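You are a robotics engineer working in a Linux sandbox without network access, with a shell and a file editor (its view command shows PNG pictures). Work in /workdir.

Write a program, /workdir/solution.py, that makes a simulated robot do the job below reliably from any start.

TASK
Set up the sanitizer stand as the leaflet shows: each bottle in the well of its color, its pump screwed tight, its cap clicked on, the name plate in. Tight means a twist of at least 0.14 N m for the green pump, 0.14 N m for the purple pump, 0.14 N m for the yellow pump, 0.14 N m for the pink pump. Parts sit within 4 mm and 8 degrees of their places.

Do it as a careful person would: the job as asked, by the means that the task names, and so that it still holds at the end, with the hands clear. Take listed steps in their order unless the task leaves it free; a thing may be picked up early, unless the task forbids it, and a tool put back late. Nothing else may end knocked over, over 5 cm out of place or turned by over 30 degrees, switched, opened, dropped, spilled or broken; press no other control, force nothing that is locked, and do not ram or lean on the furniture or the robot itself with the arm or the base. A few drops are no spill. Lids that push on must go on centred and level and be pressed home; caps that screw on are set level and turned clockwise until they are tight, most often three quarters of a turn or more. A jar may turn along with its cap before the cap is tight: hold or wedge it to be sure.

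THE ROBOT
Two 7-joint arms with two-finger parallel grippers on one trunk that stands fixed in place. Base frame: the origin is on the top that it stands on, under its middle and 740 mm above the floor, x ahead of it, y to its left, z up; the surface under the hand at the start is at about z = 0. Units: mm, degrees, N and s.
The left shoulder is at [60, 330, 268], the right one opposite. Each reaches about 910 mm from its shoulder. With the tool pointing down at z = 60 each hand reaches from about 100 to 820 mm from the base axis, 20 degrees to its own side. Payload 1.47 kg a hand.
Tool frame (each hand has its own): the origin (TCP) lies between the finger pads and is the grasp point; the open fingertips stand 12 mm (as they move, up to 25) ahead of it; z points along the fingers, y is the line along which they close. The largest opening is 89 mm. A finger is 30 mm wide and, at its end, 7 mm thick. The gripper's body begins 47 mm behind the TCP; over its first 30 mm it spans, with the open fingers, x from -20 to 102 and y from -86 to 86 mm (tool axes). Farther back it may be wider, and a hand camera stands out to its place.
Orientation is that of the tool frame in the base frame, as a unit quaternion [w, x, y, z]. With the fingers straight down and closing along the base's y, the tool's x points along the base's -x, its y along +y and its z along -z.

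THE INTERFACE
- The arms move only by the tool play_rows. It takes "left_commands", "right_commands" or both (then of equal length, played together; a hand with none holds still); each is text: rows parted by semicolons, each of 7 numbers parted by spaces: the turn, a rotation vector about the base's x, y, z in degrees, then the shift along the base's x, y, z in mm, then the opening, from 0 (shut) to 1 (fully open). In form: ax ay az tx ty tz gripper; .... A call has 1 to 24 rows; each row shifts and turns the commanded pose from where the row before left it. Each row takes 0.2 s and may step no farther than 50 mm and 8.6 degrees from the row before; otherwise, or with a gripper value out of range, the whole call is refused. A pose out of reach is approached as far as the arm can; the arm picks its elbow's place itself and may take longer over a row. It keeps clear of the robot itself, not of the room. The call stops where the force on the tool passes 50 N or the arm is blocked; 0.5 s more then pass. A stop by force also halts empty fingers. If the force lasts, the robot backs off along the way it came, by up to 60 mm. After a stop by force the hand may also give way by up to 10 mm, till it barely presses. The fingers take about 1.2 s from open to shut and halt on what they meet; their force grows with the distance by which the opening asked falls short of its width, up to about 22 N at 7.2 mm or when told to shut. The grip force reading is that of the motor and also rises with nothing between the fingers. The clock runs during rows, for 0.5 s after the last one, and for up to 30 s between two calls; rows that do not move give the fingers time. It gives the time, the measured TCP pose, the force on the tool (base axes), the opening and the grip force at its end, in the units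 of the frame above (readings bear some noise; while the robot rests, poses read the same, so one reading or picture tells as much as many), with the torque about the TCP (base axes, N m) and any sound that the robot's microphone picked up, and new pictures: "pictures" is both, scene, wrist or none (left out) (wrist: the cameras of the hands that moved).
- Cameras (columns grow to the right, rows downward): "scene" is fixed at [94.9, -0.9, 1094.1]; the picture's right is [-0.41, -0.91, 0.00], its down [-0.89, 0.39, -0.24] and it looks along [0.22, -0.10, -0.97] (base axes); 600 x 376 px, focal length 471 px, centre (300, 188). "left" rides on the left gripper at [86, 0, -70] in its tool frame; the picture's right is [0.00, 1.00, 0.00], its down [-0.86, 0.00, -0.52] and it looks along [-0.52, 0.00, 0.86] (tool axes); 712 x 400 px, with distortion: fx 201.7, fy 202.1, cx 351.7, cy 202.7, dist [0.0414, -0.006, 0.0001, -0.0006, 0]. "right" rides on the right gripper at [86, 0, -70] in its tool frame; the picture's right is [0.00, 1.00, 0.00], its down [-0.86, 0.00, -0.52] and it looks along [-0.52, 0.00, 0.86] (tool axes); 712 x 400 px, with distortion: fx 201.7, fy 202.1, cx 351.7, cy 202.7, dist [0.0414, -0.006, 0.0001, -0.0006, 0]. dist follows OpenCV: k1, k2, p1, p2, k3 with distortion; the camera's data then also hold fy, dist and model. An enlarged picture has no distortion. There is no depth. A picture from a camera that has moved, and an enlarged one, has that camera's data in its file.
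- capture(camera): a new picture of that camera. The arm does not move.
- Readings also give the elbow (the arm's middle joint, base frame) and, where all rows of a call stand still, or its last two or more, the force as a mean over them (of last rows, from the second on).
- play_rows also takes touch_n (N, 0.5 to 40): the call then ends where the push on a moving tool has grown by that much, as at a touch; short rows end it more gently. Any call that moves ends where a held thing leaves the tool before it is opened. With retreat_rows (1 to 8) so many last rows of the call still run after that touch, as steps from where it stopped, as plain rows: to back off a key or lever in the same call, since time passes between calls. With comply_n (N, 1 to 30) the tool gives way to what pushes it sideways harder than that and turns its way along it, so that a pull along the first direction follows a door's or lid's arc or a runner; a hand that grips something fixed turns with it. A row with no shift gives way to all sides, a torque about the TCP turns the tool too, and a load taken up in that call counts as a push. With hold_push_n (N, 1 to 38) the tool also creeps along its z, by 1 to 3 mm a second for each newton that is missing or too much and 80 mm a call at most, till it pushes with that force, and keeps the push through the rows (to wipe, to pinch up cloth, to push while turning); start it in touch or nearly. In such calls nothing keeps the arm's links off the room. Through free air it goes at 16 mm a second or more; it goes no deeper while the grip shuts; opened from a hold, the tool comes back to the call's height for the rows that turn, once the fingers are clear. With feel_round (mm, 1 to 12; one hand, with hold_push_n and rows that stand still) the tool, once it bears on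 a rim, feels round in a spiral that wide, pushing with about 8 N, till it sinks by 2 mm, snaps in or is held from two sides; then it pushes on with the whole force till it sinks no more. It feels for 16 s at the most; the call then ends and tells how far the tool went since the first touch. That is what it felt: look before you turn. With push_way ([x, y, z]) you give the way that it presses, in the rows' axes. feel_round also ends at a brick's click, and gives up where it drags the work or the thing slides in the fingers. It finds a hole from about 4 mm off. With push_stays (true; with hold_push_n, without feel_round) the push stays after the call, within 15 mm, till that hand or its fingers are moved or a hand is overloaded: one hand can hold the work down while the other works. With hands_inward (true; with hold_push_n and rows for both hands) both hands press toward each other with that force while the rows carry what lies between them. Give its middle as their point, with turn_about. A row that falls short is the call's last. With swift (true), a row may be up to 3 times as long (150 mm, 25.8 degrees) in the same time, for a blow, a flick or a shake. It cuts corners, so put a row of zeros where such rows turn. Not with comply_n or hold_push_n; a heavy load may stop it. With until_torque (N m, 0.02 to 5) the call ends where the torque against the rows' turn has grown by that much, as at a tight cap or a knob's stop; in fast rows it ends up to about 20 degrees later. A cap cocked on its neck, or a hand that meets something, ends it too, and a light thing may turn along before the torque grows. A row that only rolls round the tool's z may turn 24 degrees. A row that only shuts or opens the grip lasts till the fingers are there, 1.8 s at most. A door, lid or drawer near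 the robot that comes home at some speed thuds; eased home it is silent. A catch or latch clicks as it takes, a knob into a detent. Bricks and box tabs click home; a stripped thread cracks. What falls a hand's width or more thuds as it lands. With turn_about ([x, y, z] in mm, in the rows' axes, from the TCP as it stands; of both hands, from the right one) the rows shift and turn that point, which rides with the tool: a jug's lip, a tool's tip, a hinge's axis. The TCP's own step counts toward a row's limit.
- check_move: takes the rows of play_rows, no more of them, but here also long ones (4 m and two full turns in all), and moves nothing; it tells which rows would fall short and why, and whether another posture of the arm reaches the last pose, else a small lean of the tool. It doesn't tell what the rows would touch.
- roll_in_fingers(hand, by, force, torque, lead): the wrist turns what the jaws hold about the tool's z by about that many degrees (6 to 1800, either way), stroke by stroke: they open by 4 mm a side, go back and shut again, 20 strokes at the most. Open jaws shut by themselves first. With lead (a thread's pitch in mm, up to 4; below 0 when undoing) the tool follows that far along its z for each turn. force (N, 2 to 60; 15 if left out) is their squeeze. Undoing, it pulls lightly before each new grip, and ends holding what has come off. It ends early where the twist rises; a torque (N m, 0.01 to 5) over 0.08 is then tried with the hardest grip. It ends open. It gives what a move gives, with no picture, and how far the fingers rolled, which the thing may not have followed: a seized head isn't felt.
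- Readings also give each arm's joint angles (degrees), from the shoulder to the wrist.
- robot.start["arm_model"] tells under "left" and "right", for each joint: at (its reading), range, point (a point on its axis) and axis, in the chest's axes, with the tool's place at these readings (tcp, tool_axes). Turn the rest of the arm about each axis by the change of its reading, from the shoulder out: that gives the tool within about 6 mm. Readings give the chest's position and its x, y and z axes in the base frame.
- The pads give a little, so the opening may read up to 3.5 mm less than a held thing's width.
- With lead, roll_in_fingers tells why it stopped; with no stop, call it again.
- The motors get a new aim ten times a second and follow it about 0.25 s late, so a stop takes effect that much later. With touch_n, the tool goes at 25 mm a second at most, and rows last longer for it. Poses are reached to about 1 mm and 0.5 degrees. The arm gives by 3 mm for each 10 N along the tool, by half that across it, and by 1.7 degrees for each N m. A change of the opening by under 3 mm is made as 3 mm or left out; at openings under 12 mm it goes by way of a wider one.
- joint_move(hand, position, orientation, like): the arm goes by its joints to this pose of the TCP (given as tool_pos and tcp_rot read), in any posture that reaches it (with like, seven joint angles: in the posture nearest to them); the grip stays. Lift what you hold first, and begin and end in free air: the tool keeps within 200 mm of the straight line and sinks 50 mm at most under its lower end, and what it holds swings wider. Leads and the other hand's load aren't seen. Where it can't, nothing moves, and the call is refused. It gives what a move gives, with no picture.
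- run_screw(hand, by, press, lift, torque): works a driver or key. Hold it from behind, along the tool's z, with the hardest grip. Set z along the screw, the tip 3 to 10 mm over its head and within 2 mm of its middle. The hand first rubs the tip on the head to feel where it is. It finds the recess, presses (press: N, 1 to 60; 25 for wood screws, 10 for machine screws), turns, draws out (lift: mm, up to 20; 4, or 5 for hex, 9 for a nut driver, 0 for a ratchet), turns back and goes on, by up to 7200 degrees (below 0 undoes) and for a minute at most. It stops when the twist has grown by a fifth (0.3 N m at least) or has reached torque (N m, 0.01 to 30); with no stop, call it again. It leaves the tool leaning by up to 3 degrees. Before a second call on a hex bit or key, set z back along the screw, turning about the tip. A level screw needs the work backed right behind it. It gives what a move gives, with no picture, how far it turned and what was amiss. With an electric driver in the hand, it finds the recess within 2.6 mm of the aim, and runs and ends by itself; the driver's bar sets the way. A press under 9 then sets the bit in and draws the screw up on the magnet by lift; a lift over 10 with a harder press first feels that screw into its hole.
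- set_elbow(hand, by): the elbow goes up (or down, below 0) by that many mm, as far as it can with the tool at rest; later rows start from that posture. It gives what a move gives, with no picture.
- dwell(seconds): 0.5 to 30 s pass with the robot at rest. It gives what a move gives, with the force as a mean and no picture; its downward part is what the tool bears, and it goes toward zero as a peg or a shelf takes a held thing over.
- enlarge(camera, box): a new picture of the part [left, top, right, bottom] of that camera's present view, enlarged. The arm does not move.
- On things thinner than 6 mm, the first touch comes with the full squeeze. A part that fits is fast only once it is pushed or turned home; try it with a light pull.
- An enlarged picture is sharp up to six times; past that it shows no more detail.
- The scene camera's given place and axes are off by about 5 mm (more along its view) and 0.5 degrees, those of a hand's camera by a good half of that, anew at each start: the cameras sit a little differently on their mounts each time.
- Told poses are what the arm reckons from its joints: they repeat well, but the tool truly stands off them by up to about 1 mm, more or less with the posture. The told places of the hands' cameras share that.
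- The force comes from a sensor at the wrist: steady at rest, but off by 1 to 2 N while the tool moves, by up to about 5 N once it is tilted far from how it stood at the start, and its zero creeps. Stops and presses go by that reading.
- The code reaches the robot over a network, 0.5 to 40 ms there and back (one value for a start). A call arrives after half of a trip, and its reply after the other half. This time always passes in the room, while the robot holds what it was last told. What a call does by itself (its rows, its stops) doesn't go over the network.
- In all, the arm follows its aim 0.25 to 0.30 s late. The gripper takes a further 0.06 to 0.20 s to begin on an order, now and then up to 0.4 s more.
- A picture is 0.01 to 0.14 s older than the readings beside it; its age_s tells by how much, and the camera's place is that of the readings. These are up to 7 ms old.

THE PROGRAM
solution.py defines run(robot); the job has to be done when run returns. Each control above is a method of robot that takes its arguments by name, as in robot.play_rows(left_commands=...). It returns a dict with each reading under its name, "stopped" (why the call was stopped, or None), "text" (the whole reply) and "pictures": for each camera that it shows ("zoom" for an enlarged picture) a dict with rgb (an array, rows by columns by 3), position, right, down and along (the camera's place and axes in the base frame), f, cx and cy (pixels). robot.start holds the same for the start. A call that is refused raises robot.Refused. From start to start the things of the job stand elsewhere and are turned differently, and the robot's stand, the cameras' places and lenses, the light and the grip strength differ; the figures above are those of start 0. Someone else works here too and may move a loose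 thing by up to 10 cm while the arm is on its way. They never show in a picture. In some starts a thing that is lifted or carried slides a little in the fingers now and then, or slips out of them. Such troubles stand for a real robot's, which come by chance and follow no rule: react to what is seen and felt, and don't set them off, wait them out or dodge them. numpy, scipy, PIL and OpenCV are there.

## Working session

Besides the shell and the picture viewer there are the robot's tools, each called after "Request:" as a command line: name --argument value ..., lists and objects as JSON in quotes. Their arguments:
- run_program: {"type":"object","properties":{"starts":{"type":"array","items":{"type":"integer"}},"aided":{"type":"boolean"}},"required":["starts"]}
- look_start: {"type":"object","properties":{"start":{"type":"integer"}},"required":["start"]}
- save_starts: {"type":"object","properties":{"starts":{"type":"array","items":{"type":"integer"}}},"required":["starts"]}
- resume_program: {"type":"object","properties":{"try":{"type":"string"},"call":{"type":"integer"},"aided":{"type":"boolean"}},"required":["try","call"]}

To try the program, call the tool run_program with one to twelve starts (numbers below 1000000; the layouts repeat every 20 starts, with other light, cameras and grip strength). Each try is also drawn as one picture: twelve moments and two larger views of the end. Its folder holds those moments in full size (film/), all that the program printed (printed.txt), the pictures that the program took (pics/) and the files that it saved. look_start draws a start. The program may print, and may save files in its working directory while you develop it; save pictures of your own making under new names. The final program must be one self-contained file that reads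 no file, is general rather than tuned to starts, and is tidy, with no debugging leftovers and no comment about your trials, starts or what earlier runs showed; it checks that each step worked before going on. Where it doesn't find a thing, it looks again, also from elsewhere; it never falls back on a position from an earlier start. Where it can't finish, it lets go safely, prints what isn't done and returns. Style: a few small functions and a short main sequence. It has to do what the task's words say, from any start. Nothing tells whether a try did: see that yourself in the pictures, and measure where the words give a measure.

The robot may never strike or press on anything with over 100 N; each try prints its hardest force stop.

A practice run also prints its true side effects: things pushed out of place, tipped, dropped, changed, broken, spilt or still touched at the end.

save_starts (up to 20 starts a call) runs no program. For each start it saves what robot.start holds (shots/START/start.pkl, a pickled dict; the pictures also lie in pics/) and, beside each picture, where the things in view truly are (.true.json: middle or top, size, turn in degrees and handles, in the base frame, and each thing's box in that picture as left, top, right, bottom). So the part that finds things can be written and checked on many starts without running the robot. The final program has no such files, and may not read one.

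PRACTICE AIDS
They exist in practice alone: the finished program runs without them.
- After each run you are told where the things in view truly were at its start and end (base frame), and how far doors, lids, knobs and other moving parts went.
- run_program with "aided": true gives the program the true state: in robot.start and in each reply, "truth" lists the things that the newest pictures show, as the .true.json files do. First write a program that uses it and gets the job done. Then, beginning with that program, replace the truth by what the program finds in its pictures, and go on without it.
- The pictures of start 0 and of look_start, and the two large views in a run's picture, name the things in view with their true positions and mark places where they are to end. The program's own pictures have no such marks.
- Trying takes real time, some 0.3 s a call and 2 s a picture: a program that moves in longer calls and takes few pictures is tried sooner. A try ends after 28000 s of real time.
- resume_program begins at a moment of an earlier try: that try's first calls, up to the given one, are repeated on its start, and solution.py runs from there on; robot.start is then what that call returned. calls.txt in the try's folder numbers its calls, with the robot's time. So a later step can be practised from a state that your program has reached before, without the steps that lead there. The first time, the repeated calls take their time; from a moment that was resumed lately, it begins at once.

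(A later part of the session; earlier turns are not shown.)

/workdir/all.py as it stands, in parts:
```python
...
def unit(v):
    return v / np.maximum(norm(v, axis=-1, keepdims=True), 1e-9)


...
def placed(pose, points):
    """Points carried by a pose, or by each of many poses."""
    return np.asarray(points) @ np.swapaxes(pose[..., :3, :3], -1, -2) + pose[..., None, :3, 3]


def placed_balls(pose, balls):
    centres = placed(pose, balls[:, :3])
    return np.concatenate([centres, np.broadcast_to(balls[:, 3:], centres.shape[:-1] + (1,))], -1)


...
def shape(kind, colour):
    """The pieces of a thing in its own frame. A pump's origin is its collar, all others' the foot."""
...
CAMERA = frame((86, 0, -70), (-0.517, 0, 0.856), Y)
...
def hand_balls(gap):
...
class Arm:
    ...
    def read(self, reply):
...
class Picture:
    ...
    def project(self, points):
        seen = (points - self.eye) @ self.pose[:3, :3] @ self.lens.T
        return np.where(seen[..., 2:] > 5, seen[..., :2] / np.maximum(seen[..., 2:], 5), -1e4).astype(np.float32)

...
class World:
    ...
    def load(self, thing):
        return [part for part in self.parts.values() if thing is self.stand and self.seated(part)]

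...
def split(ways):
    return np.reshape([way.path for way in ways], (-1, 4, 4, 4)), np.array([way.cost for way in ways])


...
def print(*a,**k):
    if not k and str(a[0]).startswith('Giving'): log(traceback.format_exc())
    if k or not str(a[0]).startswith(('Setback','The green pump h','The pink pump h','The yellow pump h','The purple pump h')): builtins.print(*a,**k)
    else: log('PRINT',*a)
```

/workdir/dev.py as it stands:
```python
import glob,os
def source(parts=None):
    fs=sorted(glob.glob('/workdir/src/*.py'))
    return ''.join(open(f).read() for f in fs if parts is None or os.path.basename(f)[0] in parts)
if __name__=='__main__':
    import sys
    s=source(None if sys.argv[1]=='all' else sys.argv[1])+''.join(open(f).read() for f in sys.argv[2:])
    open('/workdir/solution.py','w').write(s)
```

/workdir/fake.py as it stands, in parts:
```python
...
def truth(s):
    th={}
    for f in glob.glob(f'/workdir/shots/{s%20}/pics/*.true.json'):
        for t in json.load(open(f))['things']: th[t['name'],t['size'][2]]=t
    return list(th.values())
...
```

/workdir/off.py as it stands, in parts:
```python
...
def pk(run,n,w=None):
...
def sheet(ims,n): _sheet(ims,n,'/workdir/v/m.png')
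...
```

View /workdir/v/m.png

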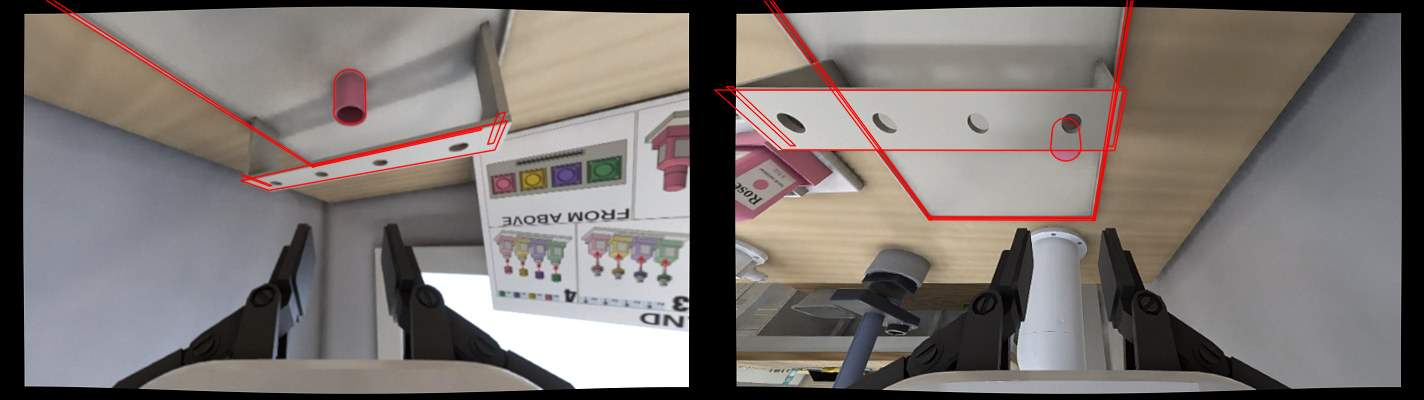

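```bash
cd /workdir && python3 - <<'E'
import ast
last=None
for l in open('runs/033_start1004/truth.txt'):
    n,d=l.split(' ',1); d=ast.literal_eval(d); t=d.get('parts tray')
    if t and t[0][2]>20 and (t,d.get('pink dust cap'))!=last and int(n)>480 and d.get('pink dust cap'): last=(t,d.get('pink dust cap')); print(n,last)
E
grep -h "^519 \|^520 \|^536 " runs/033_start1004/all.txt | cut -c1-100; grep -h "^58[67] \|^62[12] " runs/033_start1005/all.txt | cut -c1-100; cat hd.py | head -30; grep -n "measure_hold" runs/033*/log.txt | awk '{print $1,$2,$3,$4,$5,$6,$7,$8,$9}' | awk '$9>110' | head
```

```text
486 (([330.0, -223.0, 44.0], -95.0, 0), ([416.0, -231.0, 22.0], -35.0, 0))
498 (([330.0, -223.0, 44.0], -95.0, 0), ([354.0, -218.0, 22.0], -171.0, 180))
523 (([350.0, -219.0, 44.0], -99.0, 0), ([375.0, -216.0, 22.0], -175.0, 180))
519 l play [ 309.6 -189.8  177.6] gap 41.5 F [-0.1 -0.5 -0.6] T [0.02, -0.1, 0.05] 
520 l play [408.5 502.8 341.7] gap 41.5 F [ 0.  -0.3 -0.7] T [0.05, -0.04, 0.02] 
536 r play 6 [ 430.6 -215.8  102.2] gap 41.5 F [-1.3  1.  -0.6] T [-0.13, -0.14, 0.11] stopped in ro
586 r play 6 [ 305.3 -348.9   69.2] gap 40.9 F [-0.8  0.8 -1.1] T [-0.12, -0.1, 0.05] 
587 r play 6 [ 306.  -348.9   56.8] gap 40.9 F [-0.7  0.8 -1.3] T [-0.11, -0.07, 0.05] stopped in ro
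621 r play 6 [ 303.1 -349.1   60.2] gap 40.9 F [-0.3  0.5 -0.7] T [-0.07, -0.06, 0.03] 
622 r play 6 [ 302.8 -348.4   40.9] gap 40.9 F [-3.4  1.   4.6] T [-0.18, -0.35, 0.02] stopped in ro
import sys; sys.path.insert(0,"/workdir")
from fake import *
import dev; exec(compile(dev.source(),'/workdir/all.py','exec')); open('/workdir/all.py','w').write(dev.source()); exec(open('/workdir/viz.py').read()); np.set_printoptions(precision=2,suppress=True,linewidth=200)
_s=open('/workdir/e2.py').read(); exec(_s[_s.index('class TW'):_s.index('def snap')])
S=[0,2,4,5,8,9,13,14,16,17,19]
```

```bash
cd /workdir && cat > /tmp/t5.py <<'E'
exec(open('/workdir/off.py').read())
C=[]
for f in glob.glob('/workdir/runs/03[23]_*/p*.pkl'):
    d,name,state,_=pickle.load(open(f,'rb')); o='left' if name=='right' else 'right'
    eye=(inv(state[o][2])@state[name][2]@CAMERA); e=eye[:3,3]; c=placed(inv(eye),[[0,0,-50]])[0]
    if c[2]>50 and norm(e)<400:
        u=c[:2]/c[2]*d['f']+(d['cx'],d['cy'])
        h,w=(400,712) if d['f']<210 else cv2.imdecode(d['rgb'],1).shape[:2]
        if 30<u[0]<w-30 and 30<u[1]<h-30: C.append((abs(unit(e-(0,0,-50))[1])**4*d['f']/c[2],f,e.round()))
C.sort(key=lambda c:-c[0]); ims=[]
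for q,f,e in C[:3]:
    print(q,f,e); run=f.split('/')[-2]; n=int(f.split('/p')[-1][:-4]); p=pk(run,n); st_=pickle.load(open(f,'rb'))[2]['left' if p.arm.name=='right' else 'right']
    B=placed_balls(st_[2],hand_balls(round(st_[1]))); c=placed(st_[2],[[10,0,-50]])[0]; s=p.lens[0,0]/placed(inv(p.pose),c)[0,2]; k=2.6/s; o=p.project(c)-250/k
    im=cv2.warpAffine(p.rgb[:,:,::-1],np.array([[k,0,-o[0]*k],[0,k,-o[1]*k]]),(500,500),flags=cv2.INTER_CUBIC); im=(255*(im/255)**.55).astype(np.uint8); m=np.zeros((500,500),np.uint8)
    for b in B: cv2.circle(m,tuple(((p.project(b[:3])-o)*k).astype(int)),int(b[3]*k*p.lens[0,0]/placed(inv(p.pose),b[:3])[0,2]),1,-1)
    cv2.drawContours(im,cv2.findContours(m,cv2.RETR_LIST,1)[0],-1,(0,0,255),1); ims.append(im)
sheet(ims,3)
E
python3 /tmp/t5.py
```

```text
2.1741328740415278 /workdir/runs/032_start13/p457.pkl [ -31.  226. -130.]
2.0992155638958807 /workdir/runs/032_start13/p784.pkl [  -4. -223. -136.]
2.07956475642498 /workdir/runs/032_start1/p792.pkl [ 56. 251.  18.]
```

View /workdir/v/m.png

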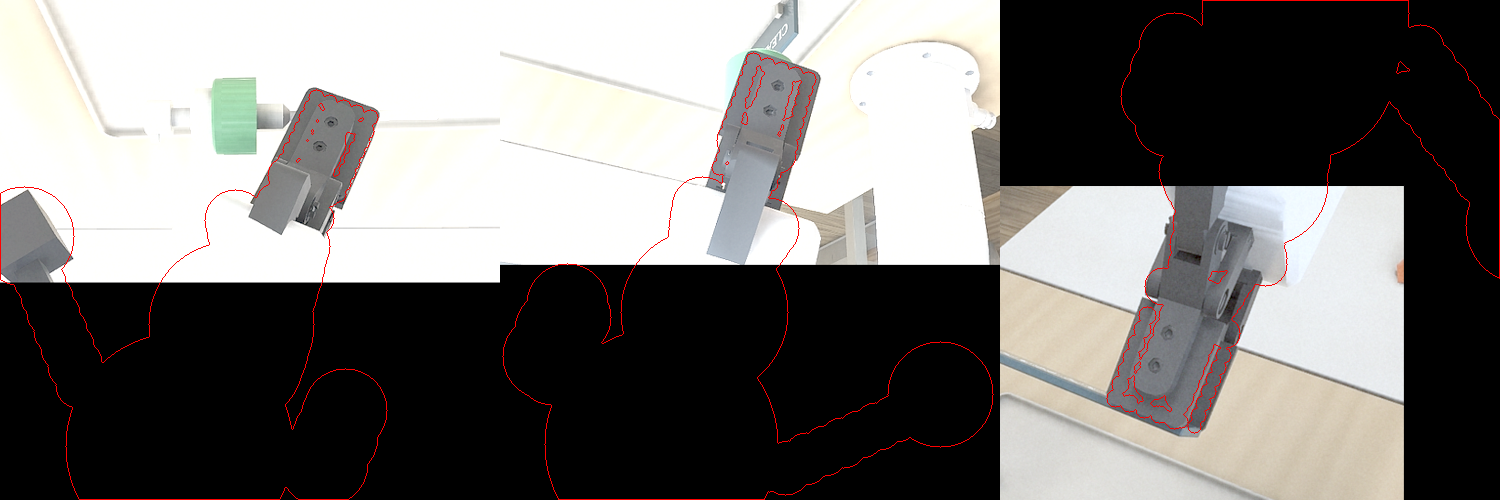

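```bash
cd /workdir && wc -l src/*.py && cat src/a_geometry.py src/b_shapes.py src/c_arm.py
```

```text
  123 src/a_geometry.py
  118 src/b_shapes.py
  148 src/c_arm.py
  236 src/d_vision.py
  211 src/d_world.py
  210 src/e_motion.py
  117 src/f_look.py
  155 src/g_grasp.py
  134 src/h_work.py
  209 src/i_job.py
 1661 total
"""Sets up the sanitizer stand: bottles into their wells, then pumps, dust caps and the name plate.

The hand cameras locate each thing by fitting a model of its shape to their pictures. Grasps and
arm moves are planned against these models, and each step is checked by touch and by sight.
Lengths are in mm, angles in degrees; a pose is a 4 x 4 matrix in the base frame.
"""
import itertools
from collections import Counter, namedtuple
from contextlib import suppress
from functools import lru_cache

import cv2
import numpy as np
from numpy.linalg import inv, norm
from scipy import ndimage
from scipy.spatial.transform import Rotation

# ---------------------------------------------------------------- geometry

X, Y, Z = np.eye(3)


def unit(v):
    return v / np.maximum(norm(v, axis=-1, keepdims=True), 1e-9)


def shift(by):
    pose = np.eye(4)
    pose[:3, 3] = by
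    return pose


def spin(rotation_vector):
    pose = np.eye(4)
    pose[:3, :3] = cv2.Rodrigues(np.radians(rotation_vector))[0]
    return pose


def frame(at, z, x=(1, 0.01, 0.02)):
    """The pose at a point with a given z axis, and its x axis as near to x as can be."""
    z = unit(np.asarray(z, float))
    y = unit(np.cross(z, x))
    pose = shift(at)
    pose[:3, :3] = np.column_stack([np.cross(y, z), y, z])
    return pose


def heading(azimuth, elevation=0.0):
    a, e = np.radians([azimuth, elevation])
    return np.array([np.cos(a) * np.cos(e), np.sin(a) * np.cos(e), np.sin(e)])


def placed(pose, points):
    """Points carried by a pose, or by each of many poses."""
    return np.asarray(points) @ np.swapaxes(pose[..., :3, :3], -1, -2) + pose[..., None, :3, 3]


def placed_balls(pose, balls):
    centres = placed(pose, balls[:, :3])
    return np.concatenate([centres, np.broadcast_to(balls[:, 3:], centres.shape[:-1] + (1,))], -1)


def difference(a, b):
    """The turn and the shift, in base axes, that lead from pose a to pose b."""
    turn = Rotation.from_matrix(b[..., :3, :3] @ np.swapaxes(a[..., :3, :3], -1, -2))
    return np.concatenate([turn.as_rotvec(degrees=True), b[..., :3, 3] - a[..., :3, 3]], -1)


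def moved(pose, change):
    """A pose turned about its own origin and shifted: the converse of difference."""
    result = spin(change[:3]) @ pose
    result[:3, 3] = pose[:3, 3] + change[3:]
    return result


def angle(a, b):
    return np.degrees(np.arccos(np.clip(np.sum(unit(a) * unit(b), -1), -1, 1)))


def rod(a, b, radius):
    """Balls (x, y, z, radius) that fill a round rod."""
    count = int(np.ceil(norm(np.subtract(a, b)) / max(radius, 6))) + 1
    return np.column_stack([np.linspace(a, b, count), np.full(count, radius)])


def ring(z, radius, flat_x=0.0, flat_y=0.0):
    """A level circle, or a rectangle with round corners."""
    ways = np.array([heading(a) for a in np.arange(5.625, 360, 11.25)])
    return ways * radius + np.sign(ways) * [flat_x, flat_y, 0] + z * Z


WAYS = np.array([heading(a, e) for a in range(0, 360, 15) for e in (-45, 0, 45)] + [Z, -Z])
WAYS = WAYS.astype(np.float32)


class Piece:
    """A convex solid. Its tint tells how its outline shows in a picture, if it is to be fitted."""

    def __init__(self, corners, tint=None, faces=WAYS, skin=0):
        self.corners, self.tint, self.faces = np.vstack(corners).astype(float), tint, faces
        self.low, self.high = self.corners.min(0), self.corners.max(0)
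        self.reach = (self.corners @ WAYS.T).max(0).astype(np.float32) + skin
        self.face_reach = (self.corners @ faces.T).max(0)

    def distance(self, points):
        return (WAYS @ points.astype(np.float32).T - self.reach[:, None]).max(0)

    def entry(self, eye, points, margin=0.0):
        """At what share of the way from the eye to each point the sight line enters, or inf."""
        rate = self.faces @ (points - eye).T + 1e-9
        share = (self.face_reach + margin - self.faces @ eye)[:, None] / rate
        enter = np.where(rate < 0, share, 0).max(0)
        return np.where(enter < np.where(rate > 0, share, np.inf).min(0), enter, np.inf)


def block(x, y, z, tint=None):
    return Piece(list(itertools.product(x, y, z)), tint, np.array([X, Y, Z, -X, -Y, -Z]))


def drum(bottom, top, radius, tint=None, skin=0):
    return Piece([ring(bottom, radius), ring(top, radius)], tint, np.vstack([WAYS[1:-2:3], Z, -Z]), skin)


# ---------------------------------------------------------------- the things

SHOULDER = np.array([60, 330, 268])
COLOURS = ("green", "purple", "yellow", "pink")
WELLS = dict(zip(COLOURS, (-96.0, -32.0, 32.0, 96.0)))
DECK, WELL_TOP, WELL_HALF = 16.0, 42.0, 27.4
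SLOT_Y, SLOT_TOP, LEAFLET_LEAN = -50.0, 28.0, 25.0
BOTTLE_TOP, CAP_TOP, PLATE_TOP = 106.0, 36.0, 40.0
MIDDLES = {"bottle": 50.0, "pump": 0.0, "cap": 18.0, "plate": 20.0, "stand": WELL_TOP}
SEATS = {"pump": 101.0, "cap": 110.5}
UPSIDE_DOWN = {"cap": frame(CAP_TOP * Z, -Z, X), "plate": frame(PLATE_TOP * Z, -Z, X)}
TUBE_END, COLLAR_HALF, PUMP_TOP, THREAD = -85.0, 9.0, 38.0, 9.0


@lru_cache(maxsize=None)
def shape(kind, colour):
    """The pieces of a thing in its own frame. A pump's origin is its collar, all others' the foot."""
    if kind == "bottle":
        body = [ring(0, 2, 17, 17), ring(2, 4.5, 17, 17), ring(79.7, 4.5, 17, 17), ring(88, 11, 7, 7), ring(91, 12)]
        return [Piece(body, colour), drum(91, BOTTLE_TOP - 1, 10.7, colour)]
    if kind == "pump":
        return [drum(-COLLAR_HALF, COLLAR_HALF, 16, colour), drum(COLLAR_HALF, 18, 12.3, "white"),
                drum(18, 27, 4.2), drum(27, PUMP_TOP, 7.5, "white"),
                drum(-21, -COLLAR_HALF, 5.5), drum(TUBE_END + 5, -21, 0.1, "line", skin=2),
                drum(TUBE_END, TUBE_END + 5, 2.1, "white")]
    if kind == "cap":
        return [drum(0, CAP_TOP - 1, 15.1, colour)]
    if kind == "plate":
        return [block((-60, 60), (-2, 2), (0, PLATE_TOP), colour)]
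    if kind == "stand":
        wells = [block((x - WELL_HALF, x + WELL_HALF), (-WELL_HALF, WELL_HALF), (DECK, WELL_TOP), tint)
                 for tint, x in WELLS.items()]
        return wells + [block((-130, 130), (-62, 40), (0, DECK)),
                        block((-65, 65), (SLOT_Y - 6.5, SLOT_Y + 6.5), (DECK, SLOT_TOP))]
    if kind == "tray":
        return ([block((-135, 135), (-160, 160), (0, 4), "grey")]
                + [block((s * 131, s * 135), (-160, 160), (0, 10), "grey") for s in (-1, 1)]
                + [block((-135, 135), (s * 156, s * 160), (0, 10), "grey") for s in (-1, 1)])
    if kind == "rack":
        return (shape("tray", None) + [block((-122, 122), (15, 55), (82, 88), "white")]
                + [block((s * 118, s * 122), (15, 55), (4, 82)) for s in (-1, 1)])
    if kind == "leaflet":
        return [block((-213, 213), (-3, 296), (-400, 2))]
    if kind == "fingers":
        pad = np.vstack([ring(y, 2, 13, 18) for y in (44.4, 51.2)])[:, [0, 2, 1]] + [0.7, 0, -9.2]
        return [Piece([pad * [1, side, 1]], "dark") for side in (-1, 1)]
    if kind == "wall":
        return [block((-2000, 2000), (-2000, 2000), (-500, 0))]
    if kind == "mast":
        return [drum(0, 75, 48), block((-112, 75), (-28, 28), (75, 116))]
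    return [drum(0, 170, 78)]


MARKS = {"bottle": [drum(BOTTLE_TOP - 0.1, BOTTLE_TOP, 8.8, "dark")]
                   + [block(*[(-14.1, 14.1), (s * 21.9, s * 22)][::order], (30.5, 75), "grey")
                      for s in (-1, 1) for order in (-1, 1)],
         "stand": [block((-61.8, 61.8), (SLOT_Y - 3.6, SLOT_Y + 3.6), (SLOT_TOP - 0.1, SLOT_TOP), "dark")]}
BALLS = {"bottle": rod(22 * Z, 84 * Z, 22), "cap": rod(15 * Z, 21 * Z, 15),
         "pump": np.vstack([rod(-83 * Z, -12 * Z, 2), rod(0 * Z, 0 * Z, 15), rod(18 * Z, 31 * Z, 7)]),
         "plate": np.vstack([rod((-58, 0, z), (58, 0, z), 2) for z in (2, 38)])}


class Thing:
    def __init__(self, kind, colour=None, pose=np.eye(4)):
        self.kind, self.colour = self.key = kind, colour
        self.pieces = shape(kind, colour)
        low, high = np.transpose([(piece.low, piece.high) for piece in self.pieces], (1, 0, 2))
        self.low, self.high = low.min(0), high.max(0)
        self.own_bounds = np.column_stack([(low + high) / 2, norm(high - low, axis=1) / 2])
        self.place(pose)

    def place(self, pose):
        self.pose, self.inverse, self.bounds = pose, inv(pose), placed_balls(pose, self.own_bounds)
        self.middle = placed(pose, MIDDLES.get(self.kind, 0) * Z)[0]

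    def __str__(self):
        return f"{self.colour} {self.kind}" if self.colour else self.kind

    def at(self, pose):
        return Thing(self.kind, self.colour, pose)

    def distance(self, twin):
        marks = BALLS.get(self.kind, self.own_bounds)[:, :3]
        return norm(placed(self.pose - twin.pose, marks), axis=1).max() + angle(self.pose[:3, 2], twin.pose[:3, 2]) / 4

    def outskirts(self, margin=8):
        return placed(self.pose, list(itertools.product(*zip(self.low - margin, self.high + margin))))


# The space round each arm's foot that the robot keeps its hands out of.
PILLARS = [Thing("pillar", pose=shift(SHOULDER * (1, side, 0))) for side in (-1, 1)]


def clearance(things, balls, enough=40.0):
    """For each set of balls, the least distance to any of the things."""
    flat = balls.reshape(-1, 4)
    reach = flat[:, 3] + enough
    for thing in things:
        local = placed(thing.inverse, flat[:, :3])
        rows = np.flatnonzero(box_distance(thing, local) < reach)
        for piece in thing.pieces if len(rows) else ():
            near = rows[box_distance(piece, local[rows]) < reach[rows]]
            reach[near] = np.minimum(reach[near], piece.distance(local[near]))
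    return (reach - flat[:, 3]).reshape(balls.shape[:-1]).min(-1)


def box_distance(solid, points):
    x, y, z = np.maximum(solid.low - points, points - solid.high).T
    return np.maximum(np.maximum(x, y), z)


def ball_gap(a, b):
    """The least distance between two sets of balls."""
    p, q = a[..., :3], b[..., :3]
    square = (p ** 2).sum(-1)[..., None] + (q ** 2).sum(-1)[..., None, :] - 2 * p @ np.swapaxes(q, -1, -2)
    return (np.sqrt(np.abs(square)) - a[..., 3:] - b[..., None, :, 3]).min((-1, -2))


# ---------------------------------------------------------------- the robot's shape and joints

OPEN = 88.8
CAMERA = frame((86, 0, -70), (-0.517, 0, 0.856), Y)
MAST = rod((0, 0, 110), (-200, 0, 900), 26)
# The links of the right arm, stretched upward: (joint, from, to, radius), from the shoulder.
LINKS = [(0, (0, 0, -230), (0, 0, 0), 48), (0, (0, 0, 0), (0, 90, 0), 52),
         (1, (0, 95, 0), (0, 95, 115), 46), (1, (0, 95, 115), (0, 0, 115), 48),
         (1, (0, 0, 115), (0, 0, 210), 50), (2, (0, 0, 210), (52, 0, 293), 50),
         (3, (52, 0, 293), (52, -90, 293), 48), (3, (52, -90, 293), (-25, -85, 370), 44),
         (3, (-25, -85, 370), (-25, 0, 370), 46), (3, (-25, 0, 370), (-25, 0, 500), 46),
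         (4, (-25, 0, 490), (-25, -60, 560), 40), (4, (-25, -60, 560), (-25, -55, 635), 42),
         (5, (-25, -55, 635), (-25, 40, 635), 44), (5, (-25, 40, 635), (-101, 0, 635), 44),
         (5, (-101, 0, 635), (-101, 0, 715), 43)]


def fingertip(gap):
    """How far the fingertips stand ahead of the TCP: they swing on links of 55 mm."""
    return np.sqrt(55 ** 2 - (gap / 2 - 8.5) ** 2) - 29.7


@lru_cache(maxsize=None)
def hand_balls(gap):
    tip, y = fingertip(gap), gap / 2
    knuckle = (0, y + 42 - 0.08 * gap, tip - 72 - 0.1 * gap)
    half = [rod((x, y + 3.5, tip - 3.5), (x, y + 3.5, tip - 36), 3.5) for x in (-12, 12)]
    half += [rod((-6, y + 3.5, tip - 3.5), (6, y + 3.5, tip - 3.5), 3.5),
             rod((0, y + 7, tip - 14), (0, y + 7, tip - 38), 7),
             rod((-8, y + 11, tip - 46), (8, y + 11, tip - 46), 7),
             rod((0, y + 17, tip - 54), knuckle, 8), rod(knuckle, (0, 45, -85), 8),
             rod((0, 0, -85), (0, 27, -85), 27), rod((0, 0, -125), (0, 16, -125), 36),
             rod((-44, 10, -92), (-44, 10, -110), 14), rod((0, 42, -165), (0, 42, -165), 12),
             rod((40, 13, -122), (80, 10, -92), 8)]
    half += [rod((x, 5, -57), (x, 42, -57), 10) for x in (-11, 11)]
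    half = np.vstack(half)
    return np.vstack([half, half * [1, -1, 1, 1], rod((93, 0, -81), (93, 0, -81), 20)])


class Arm:
    """One arm: its kinematics, its last readings and what it holds."""

    def __init__(self, name, start):
        model = start["arm_model"][name]
        self.name, self.side = name, 1 if name == "left" else -1
        self.zero, self.limits = np.array(model["at"]), np.array(model["range"]).T
        self.axes = unit(np.array(model["axis"]))
        self.points = np.array(model["point"]) + start["chest position"]
        self.flange = frame(np.add(model["tcp"], start["chest position"]),
                            model["tool_axes"][2], model["tool_axes"][0])
        upright, mirror = self.links(np.zeros((1, 7)))[0], [1, -self.side, 1, 1]
        self.link_balls = [(joint, placed_balls(inv(upright[joint]) @ shift(self.points[0]),
                                                rod(a, b, radius) * mirror))
                           for joint, a, b, radius in LINKS]
        self.held, self.hold, self.width, self.parked = None, None, None, False
        self.gains, self.mount = grey_gains(start["pictures"][name]["rgb"]), np.eye(4)
        self.read(start)

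    def read(self, reply):
        self.pose = shift(reply[self.name + "_tool_pos"])
        self.pose[:3, :3] = Rotation.from_quat(np.roll(reply[self.name + "_tcp_rot"], -1)).as_matrix()
        self.joints = np.array(reply[self.name + "_joint angles"])
        self.gap = reply[self.name + "_finger_gap"]
        self.force, self.torque = (np.array(reply[self.name + name]) for name in ("_ft_force", "_ft_torque"))
        if self.held:
            self.held.place(self.pose @ self.hold)

    def links(self, joints):
        """For each posture, how each link has moved since the start."""
        turn = np.radians(joints - self.zero)[..., None, None]
        cross = np.cross(np.eye(3), self.axes[:, None])
        steps = np.tile(np.eye(4), (len(joints), 7, 1, 1))
        steps[..., :3, :3] += np.sin(turn) * cross + (1 - np.cos(turn)) * (cross @ cross)
        steps[..., :3, 3] = self.points - np.einsum("njab,jb->nja", steps[..., :3, :3], self.points)
        for joint in range(1, 7):
            steps[:, joint] = steps[:, joint - 1] @ steps[:, joint]
        return steps

    def jacobian(self, joints):
        """Tool poses, their turn and shift (in 5 mm) for a degree of each joint, and the same
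        for the elbow's height."""
        links = self.links(joints)
        tool = links[:, 6] @ self.flange
        axes = np.einsum("njab,jb->nja", links[..., :3, :3], self.axes)
        points = np.einsum("njab,jb->nja", links[..., :3, :3], self.points) + links[..., :3, 3]
        sweep = np.radians(np.cross(axes, tool[:, None, :3, 3] - points)) / 5
        rise = np.radians(np.cross(axes, points[:, 3:4] - points))[..., 2] * (np.arange(7) < 3)
        return tool, np.swapaxes(np.concatenate([axes, sweep], -1), 1, 2), points[:, 3, 2], rise

    def follow(self, joints, poses):
        """The postures in which rows bring the tool to the poses, and how freely it can move on."""
        for _ in range(2):
            tool, jacobian, _, _ = self.jacobian(joints)
            error = difference(tool, poses) / [1, 1, 1, 5, 5, 5]
            joints = joints + np.clip(least_motion(jacobian, error), -40, 40)
        to_limit = np.minimum(joints - self.limits[0], self.limits[1] - joints).min(1)
        stiffness = np.trace(inv(jacobian @ np.swapaxes(jacobian, 1, 2) + 1e-6 * np.eye(6)), 0, 1, 2)
        ease = np.minimum(to_limit - 7, 150 / np.sqrt(stiffness) - 18)
        return joints, np.where(norm(error, axis=1) < 6, ease, -1)

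    def lift_elbow(self, joints, rise, steps=10):
        """The postures that raising the elbow passes, and whether it ends where it should."""
        tool, _, height, _ = self.jacobian(joints)
        goal, passed, sure = height + rise, [], np.ones(len(joints), bool)
        for _ in range(steps):
            now, jacobian, height, slope = self.jacobian(joints)
            slope = slope - least_motion(jacobian, np.einsum("nij,nj->ni", jacobian, slope))
            steep = norm(slope, axis=1)
            sure &= steep > 0.15
            joints = (joints + unit(slope) * np.clip((goal - height) / (steep + 1e-6), -8, 8)[:, None]
                      + least_motion(jacobian, difference(now, tool) / [1, 1, 1, 5, 5, 5]))
            passed.append(joints)
        return passed, (rise == 0) | sure & (np.abs(goal - height) < 2)

    def balls(self, joints, loaded=True):
        """For each posture, the balls of the upper arm, of the forearm and of the hand with its load."""
        links = self.links(joints)
        upper, fore = (np.concatenate([placed_balls(links[:, joint], balls)
                                       for joint, balls in self.link_balls if joint in part], 1)
                       for part in ((0, 1), (2, 3, 4, 5)))
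        hand = hand_balls(round(self.gap))
        if self.held and loaded:
            hand = np.vstack([hand, placed_balls(self.hold, BALLS[self.held.kind])])
        return upper, fore, placed_balls(links[:, 6] @ self.flange, hand)

    def coordinates(self, poses):
        """Poses as distance, azimuth and height from the shoulder, the tool's lean and its roll."""
        x, y, z = (poses[:, :3, 3] - self.points[0]).T
        lean = unit(np.cross(-Z, poses[:, :3, 2])) * angle(-Z, poses[:, :3, 2])[:, None]
        side = Rotation.from_rotvec(-lean, degrees=True).apply(poses[:, :3, 0].copy())
        return np.column_stack([np.hypot(x, y), np.degrees(np.arctan2(y, x)), z, lean[:, :2],
                                np.degrees(np.arctan2(side[:, 1], side[:, 0]))])

    def poses(self, coordinates):
        """The converse of coordinates."""
        distance, azimuth, z, lean_x, lean_y, roll = coordinates.T
        turn = (Rotation.from_rotvec(np.column_stack([lean_x, lean_y, 0 * z]), degrees=True)
                * Rotation.from_rotvec(roll[:, None] * Z, degrees=True))
        poses, azimuth = np.tile(np.eye(4), (len(z), 1, 1)), np.radians(azimuth)
        poses[:, :3, :3] = turn.as_matrix() * [1, -1, -1]
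        poses[:, :3, 3] = np.column_stack([distance * np.cos(azimuth), distance * np.sin(azimuth), z])
        return shift(self.points[0]) @ poses


def least_motion(jacobian, change):
    square = jacobian @ np.swapaxes(jacobian, 1, 2) + 1e-4 * np.eye(6)
    return (np.linalg.solve(square, change[..., None]) * jacobian).sum(1)
```

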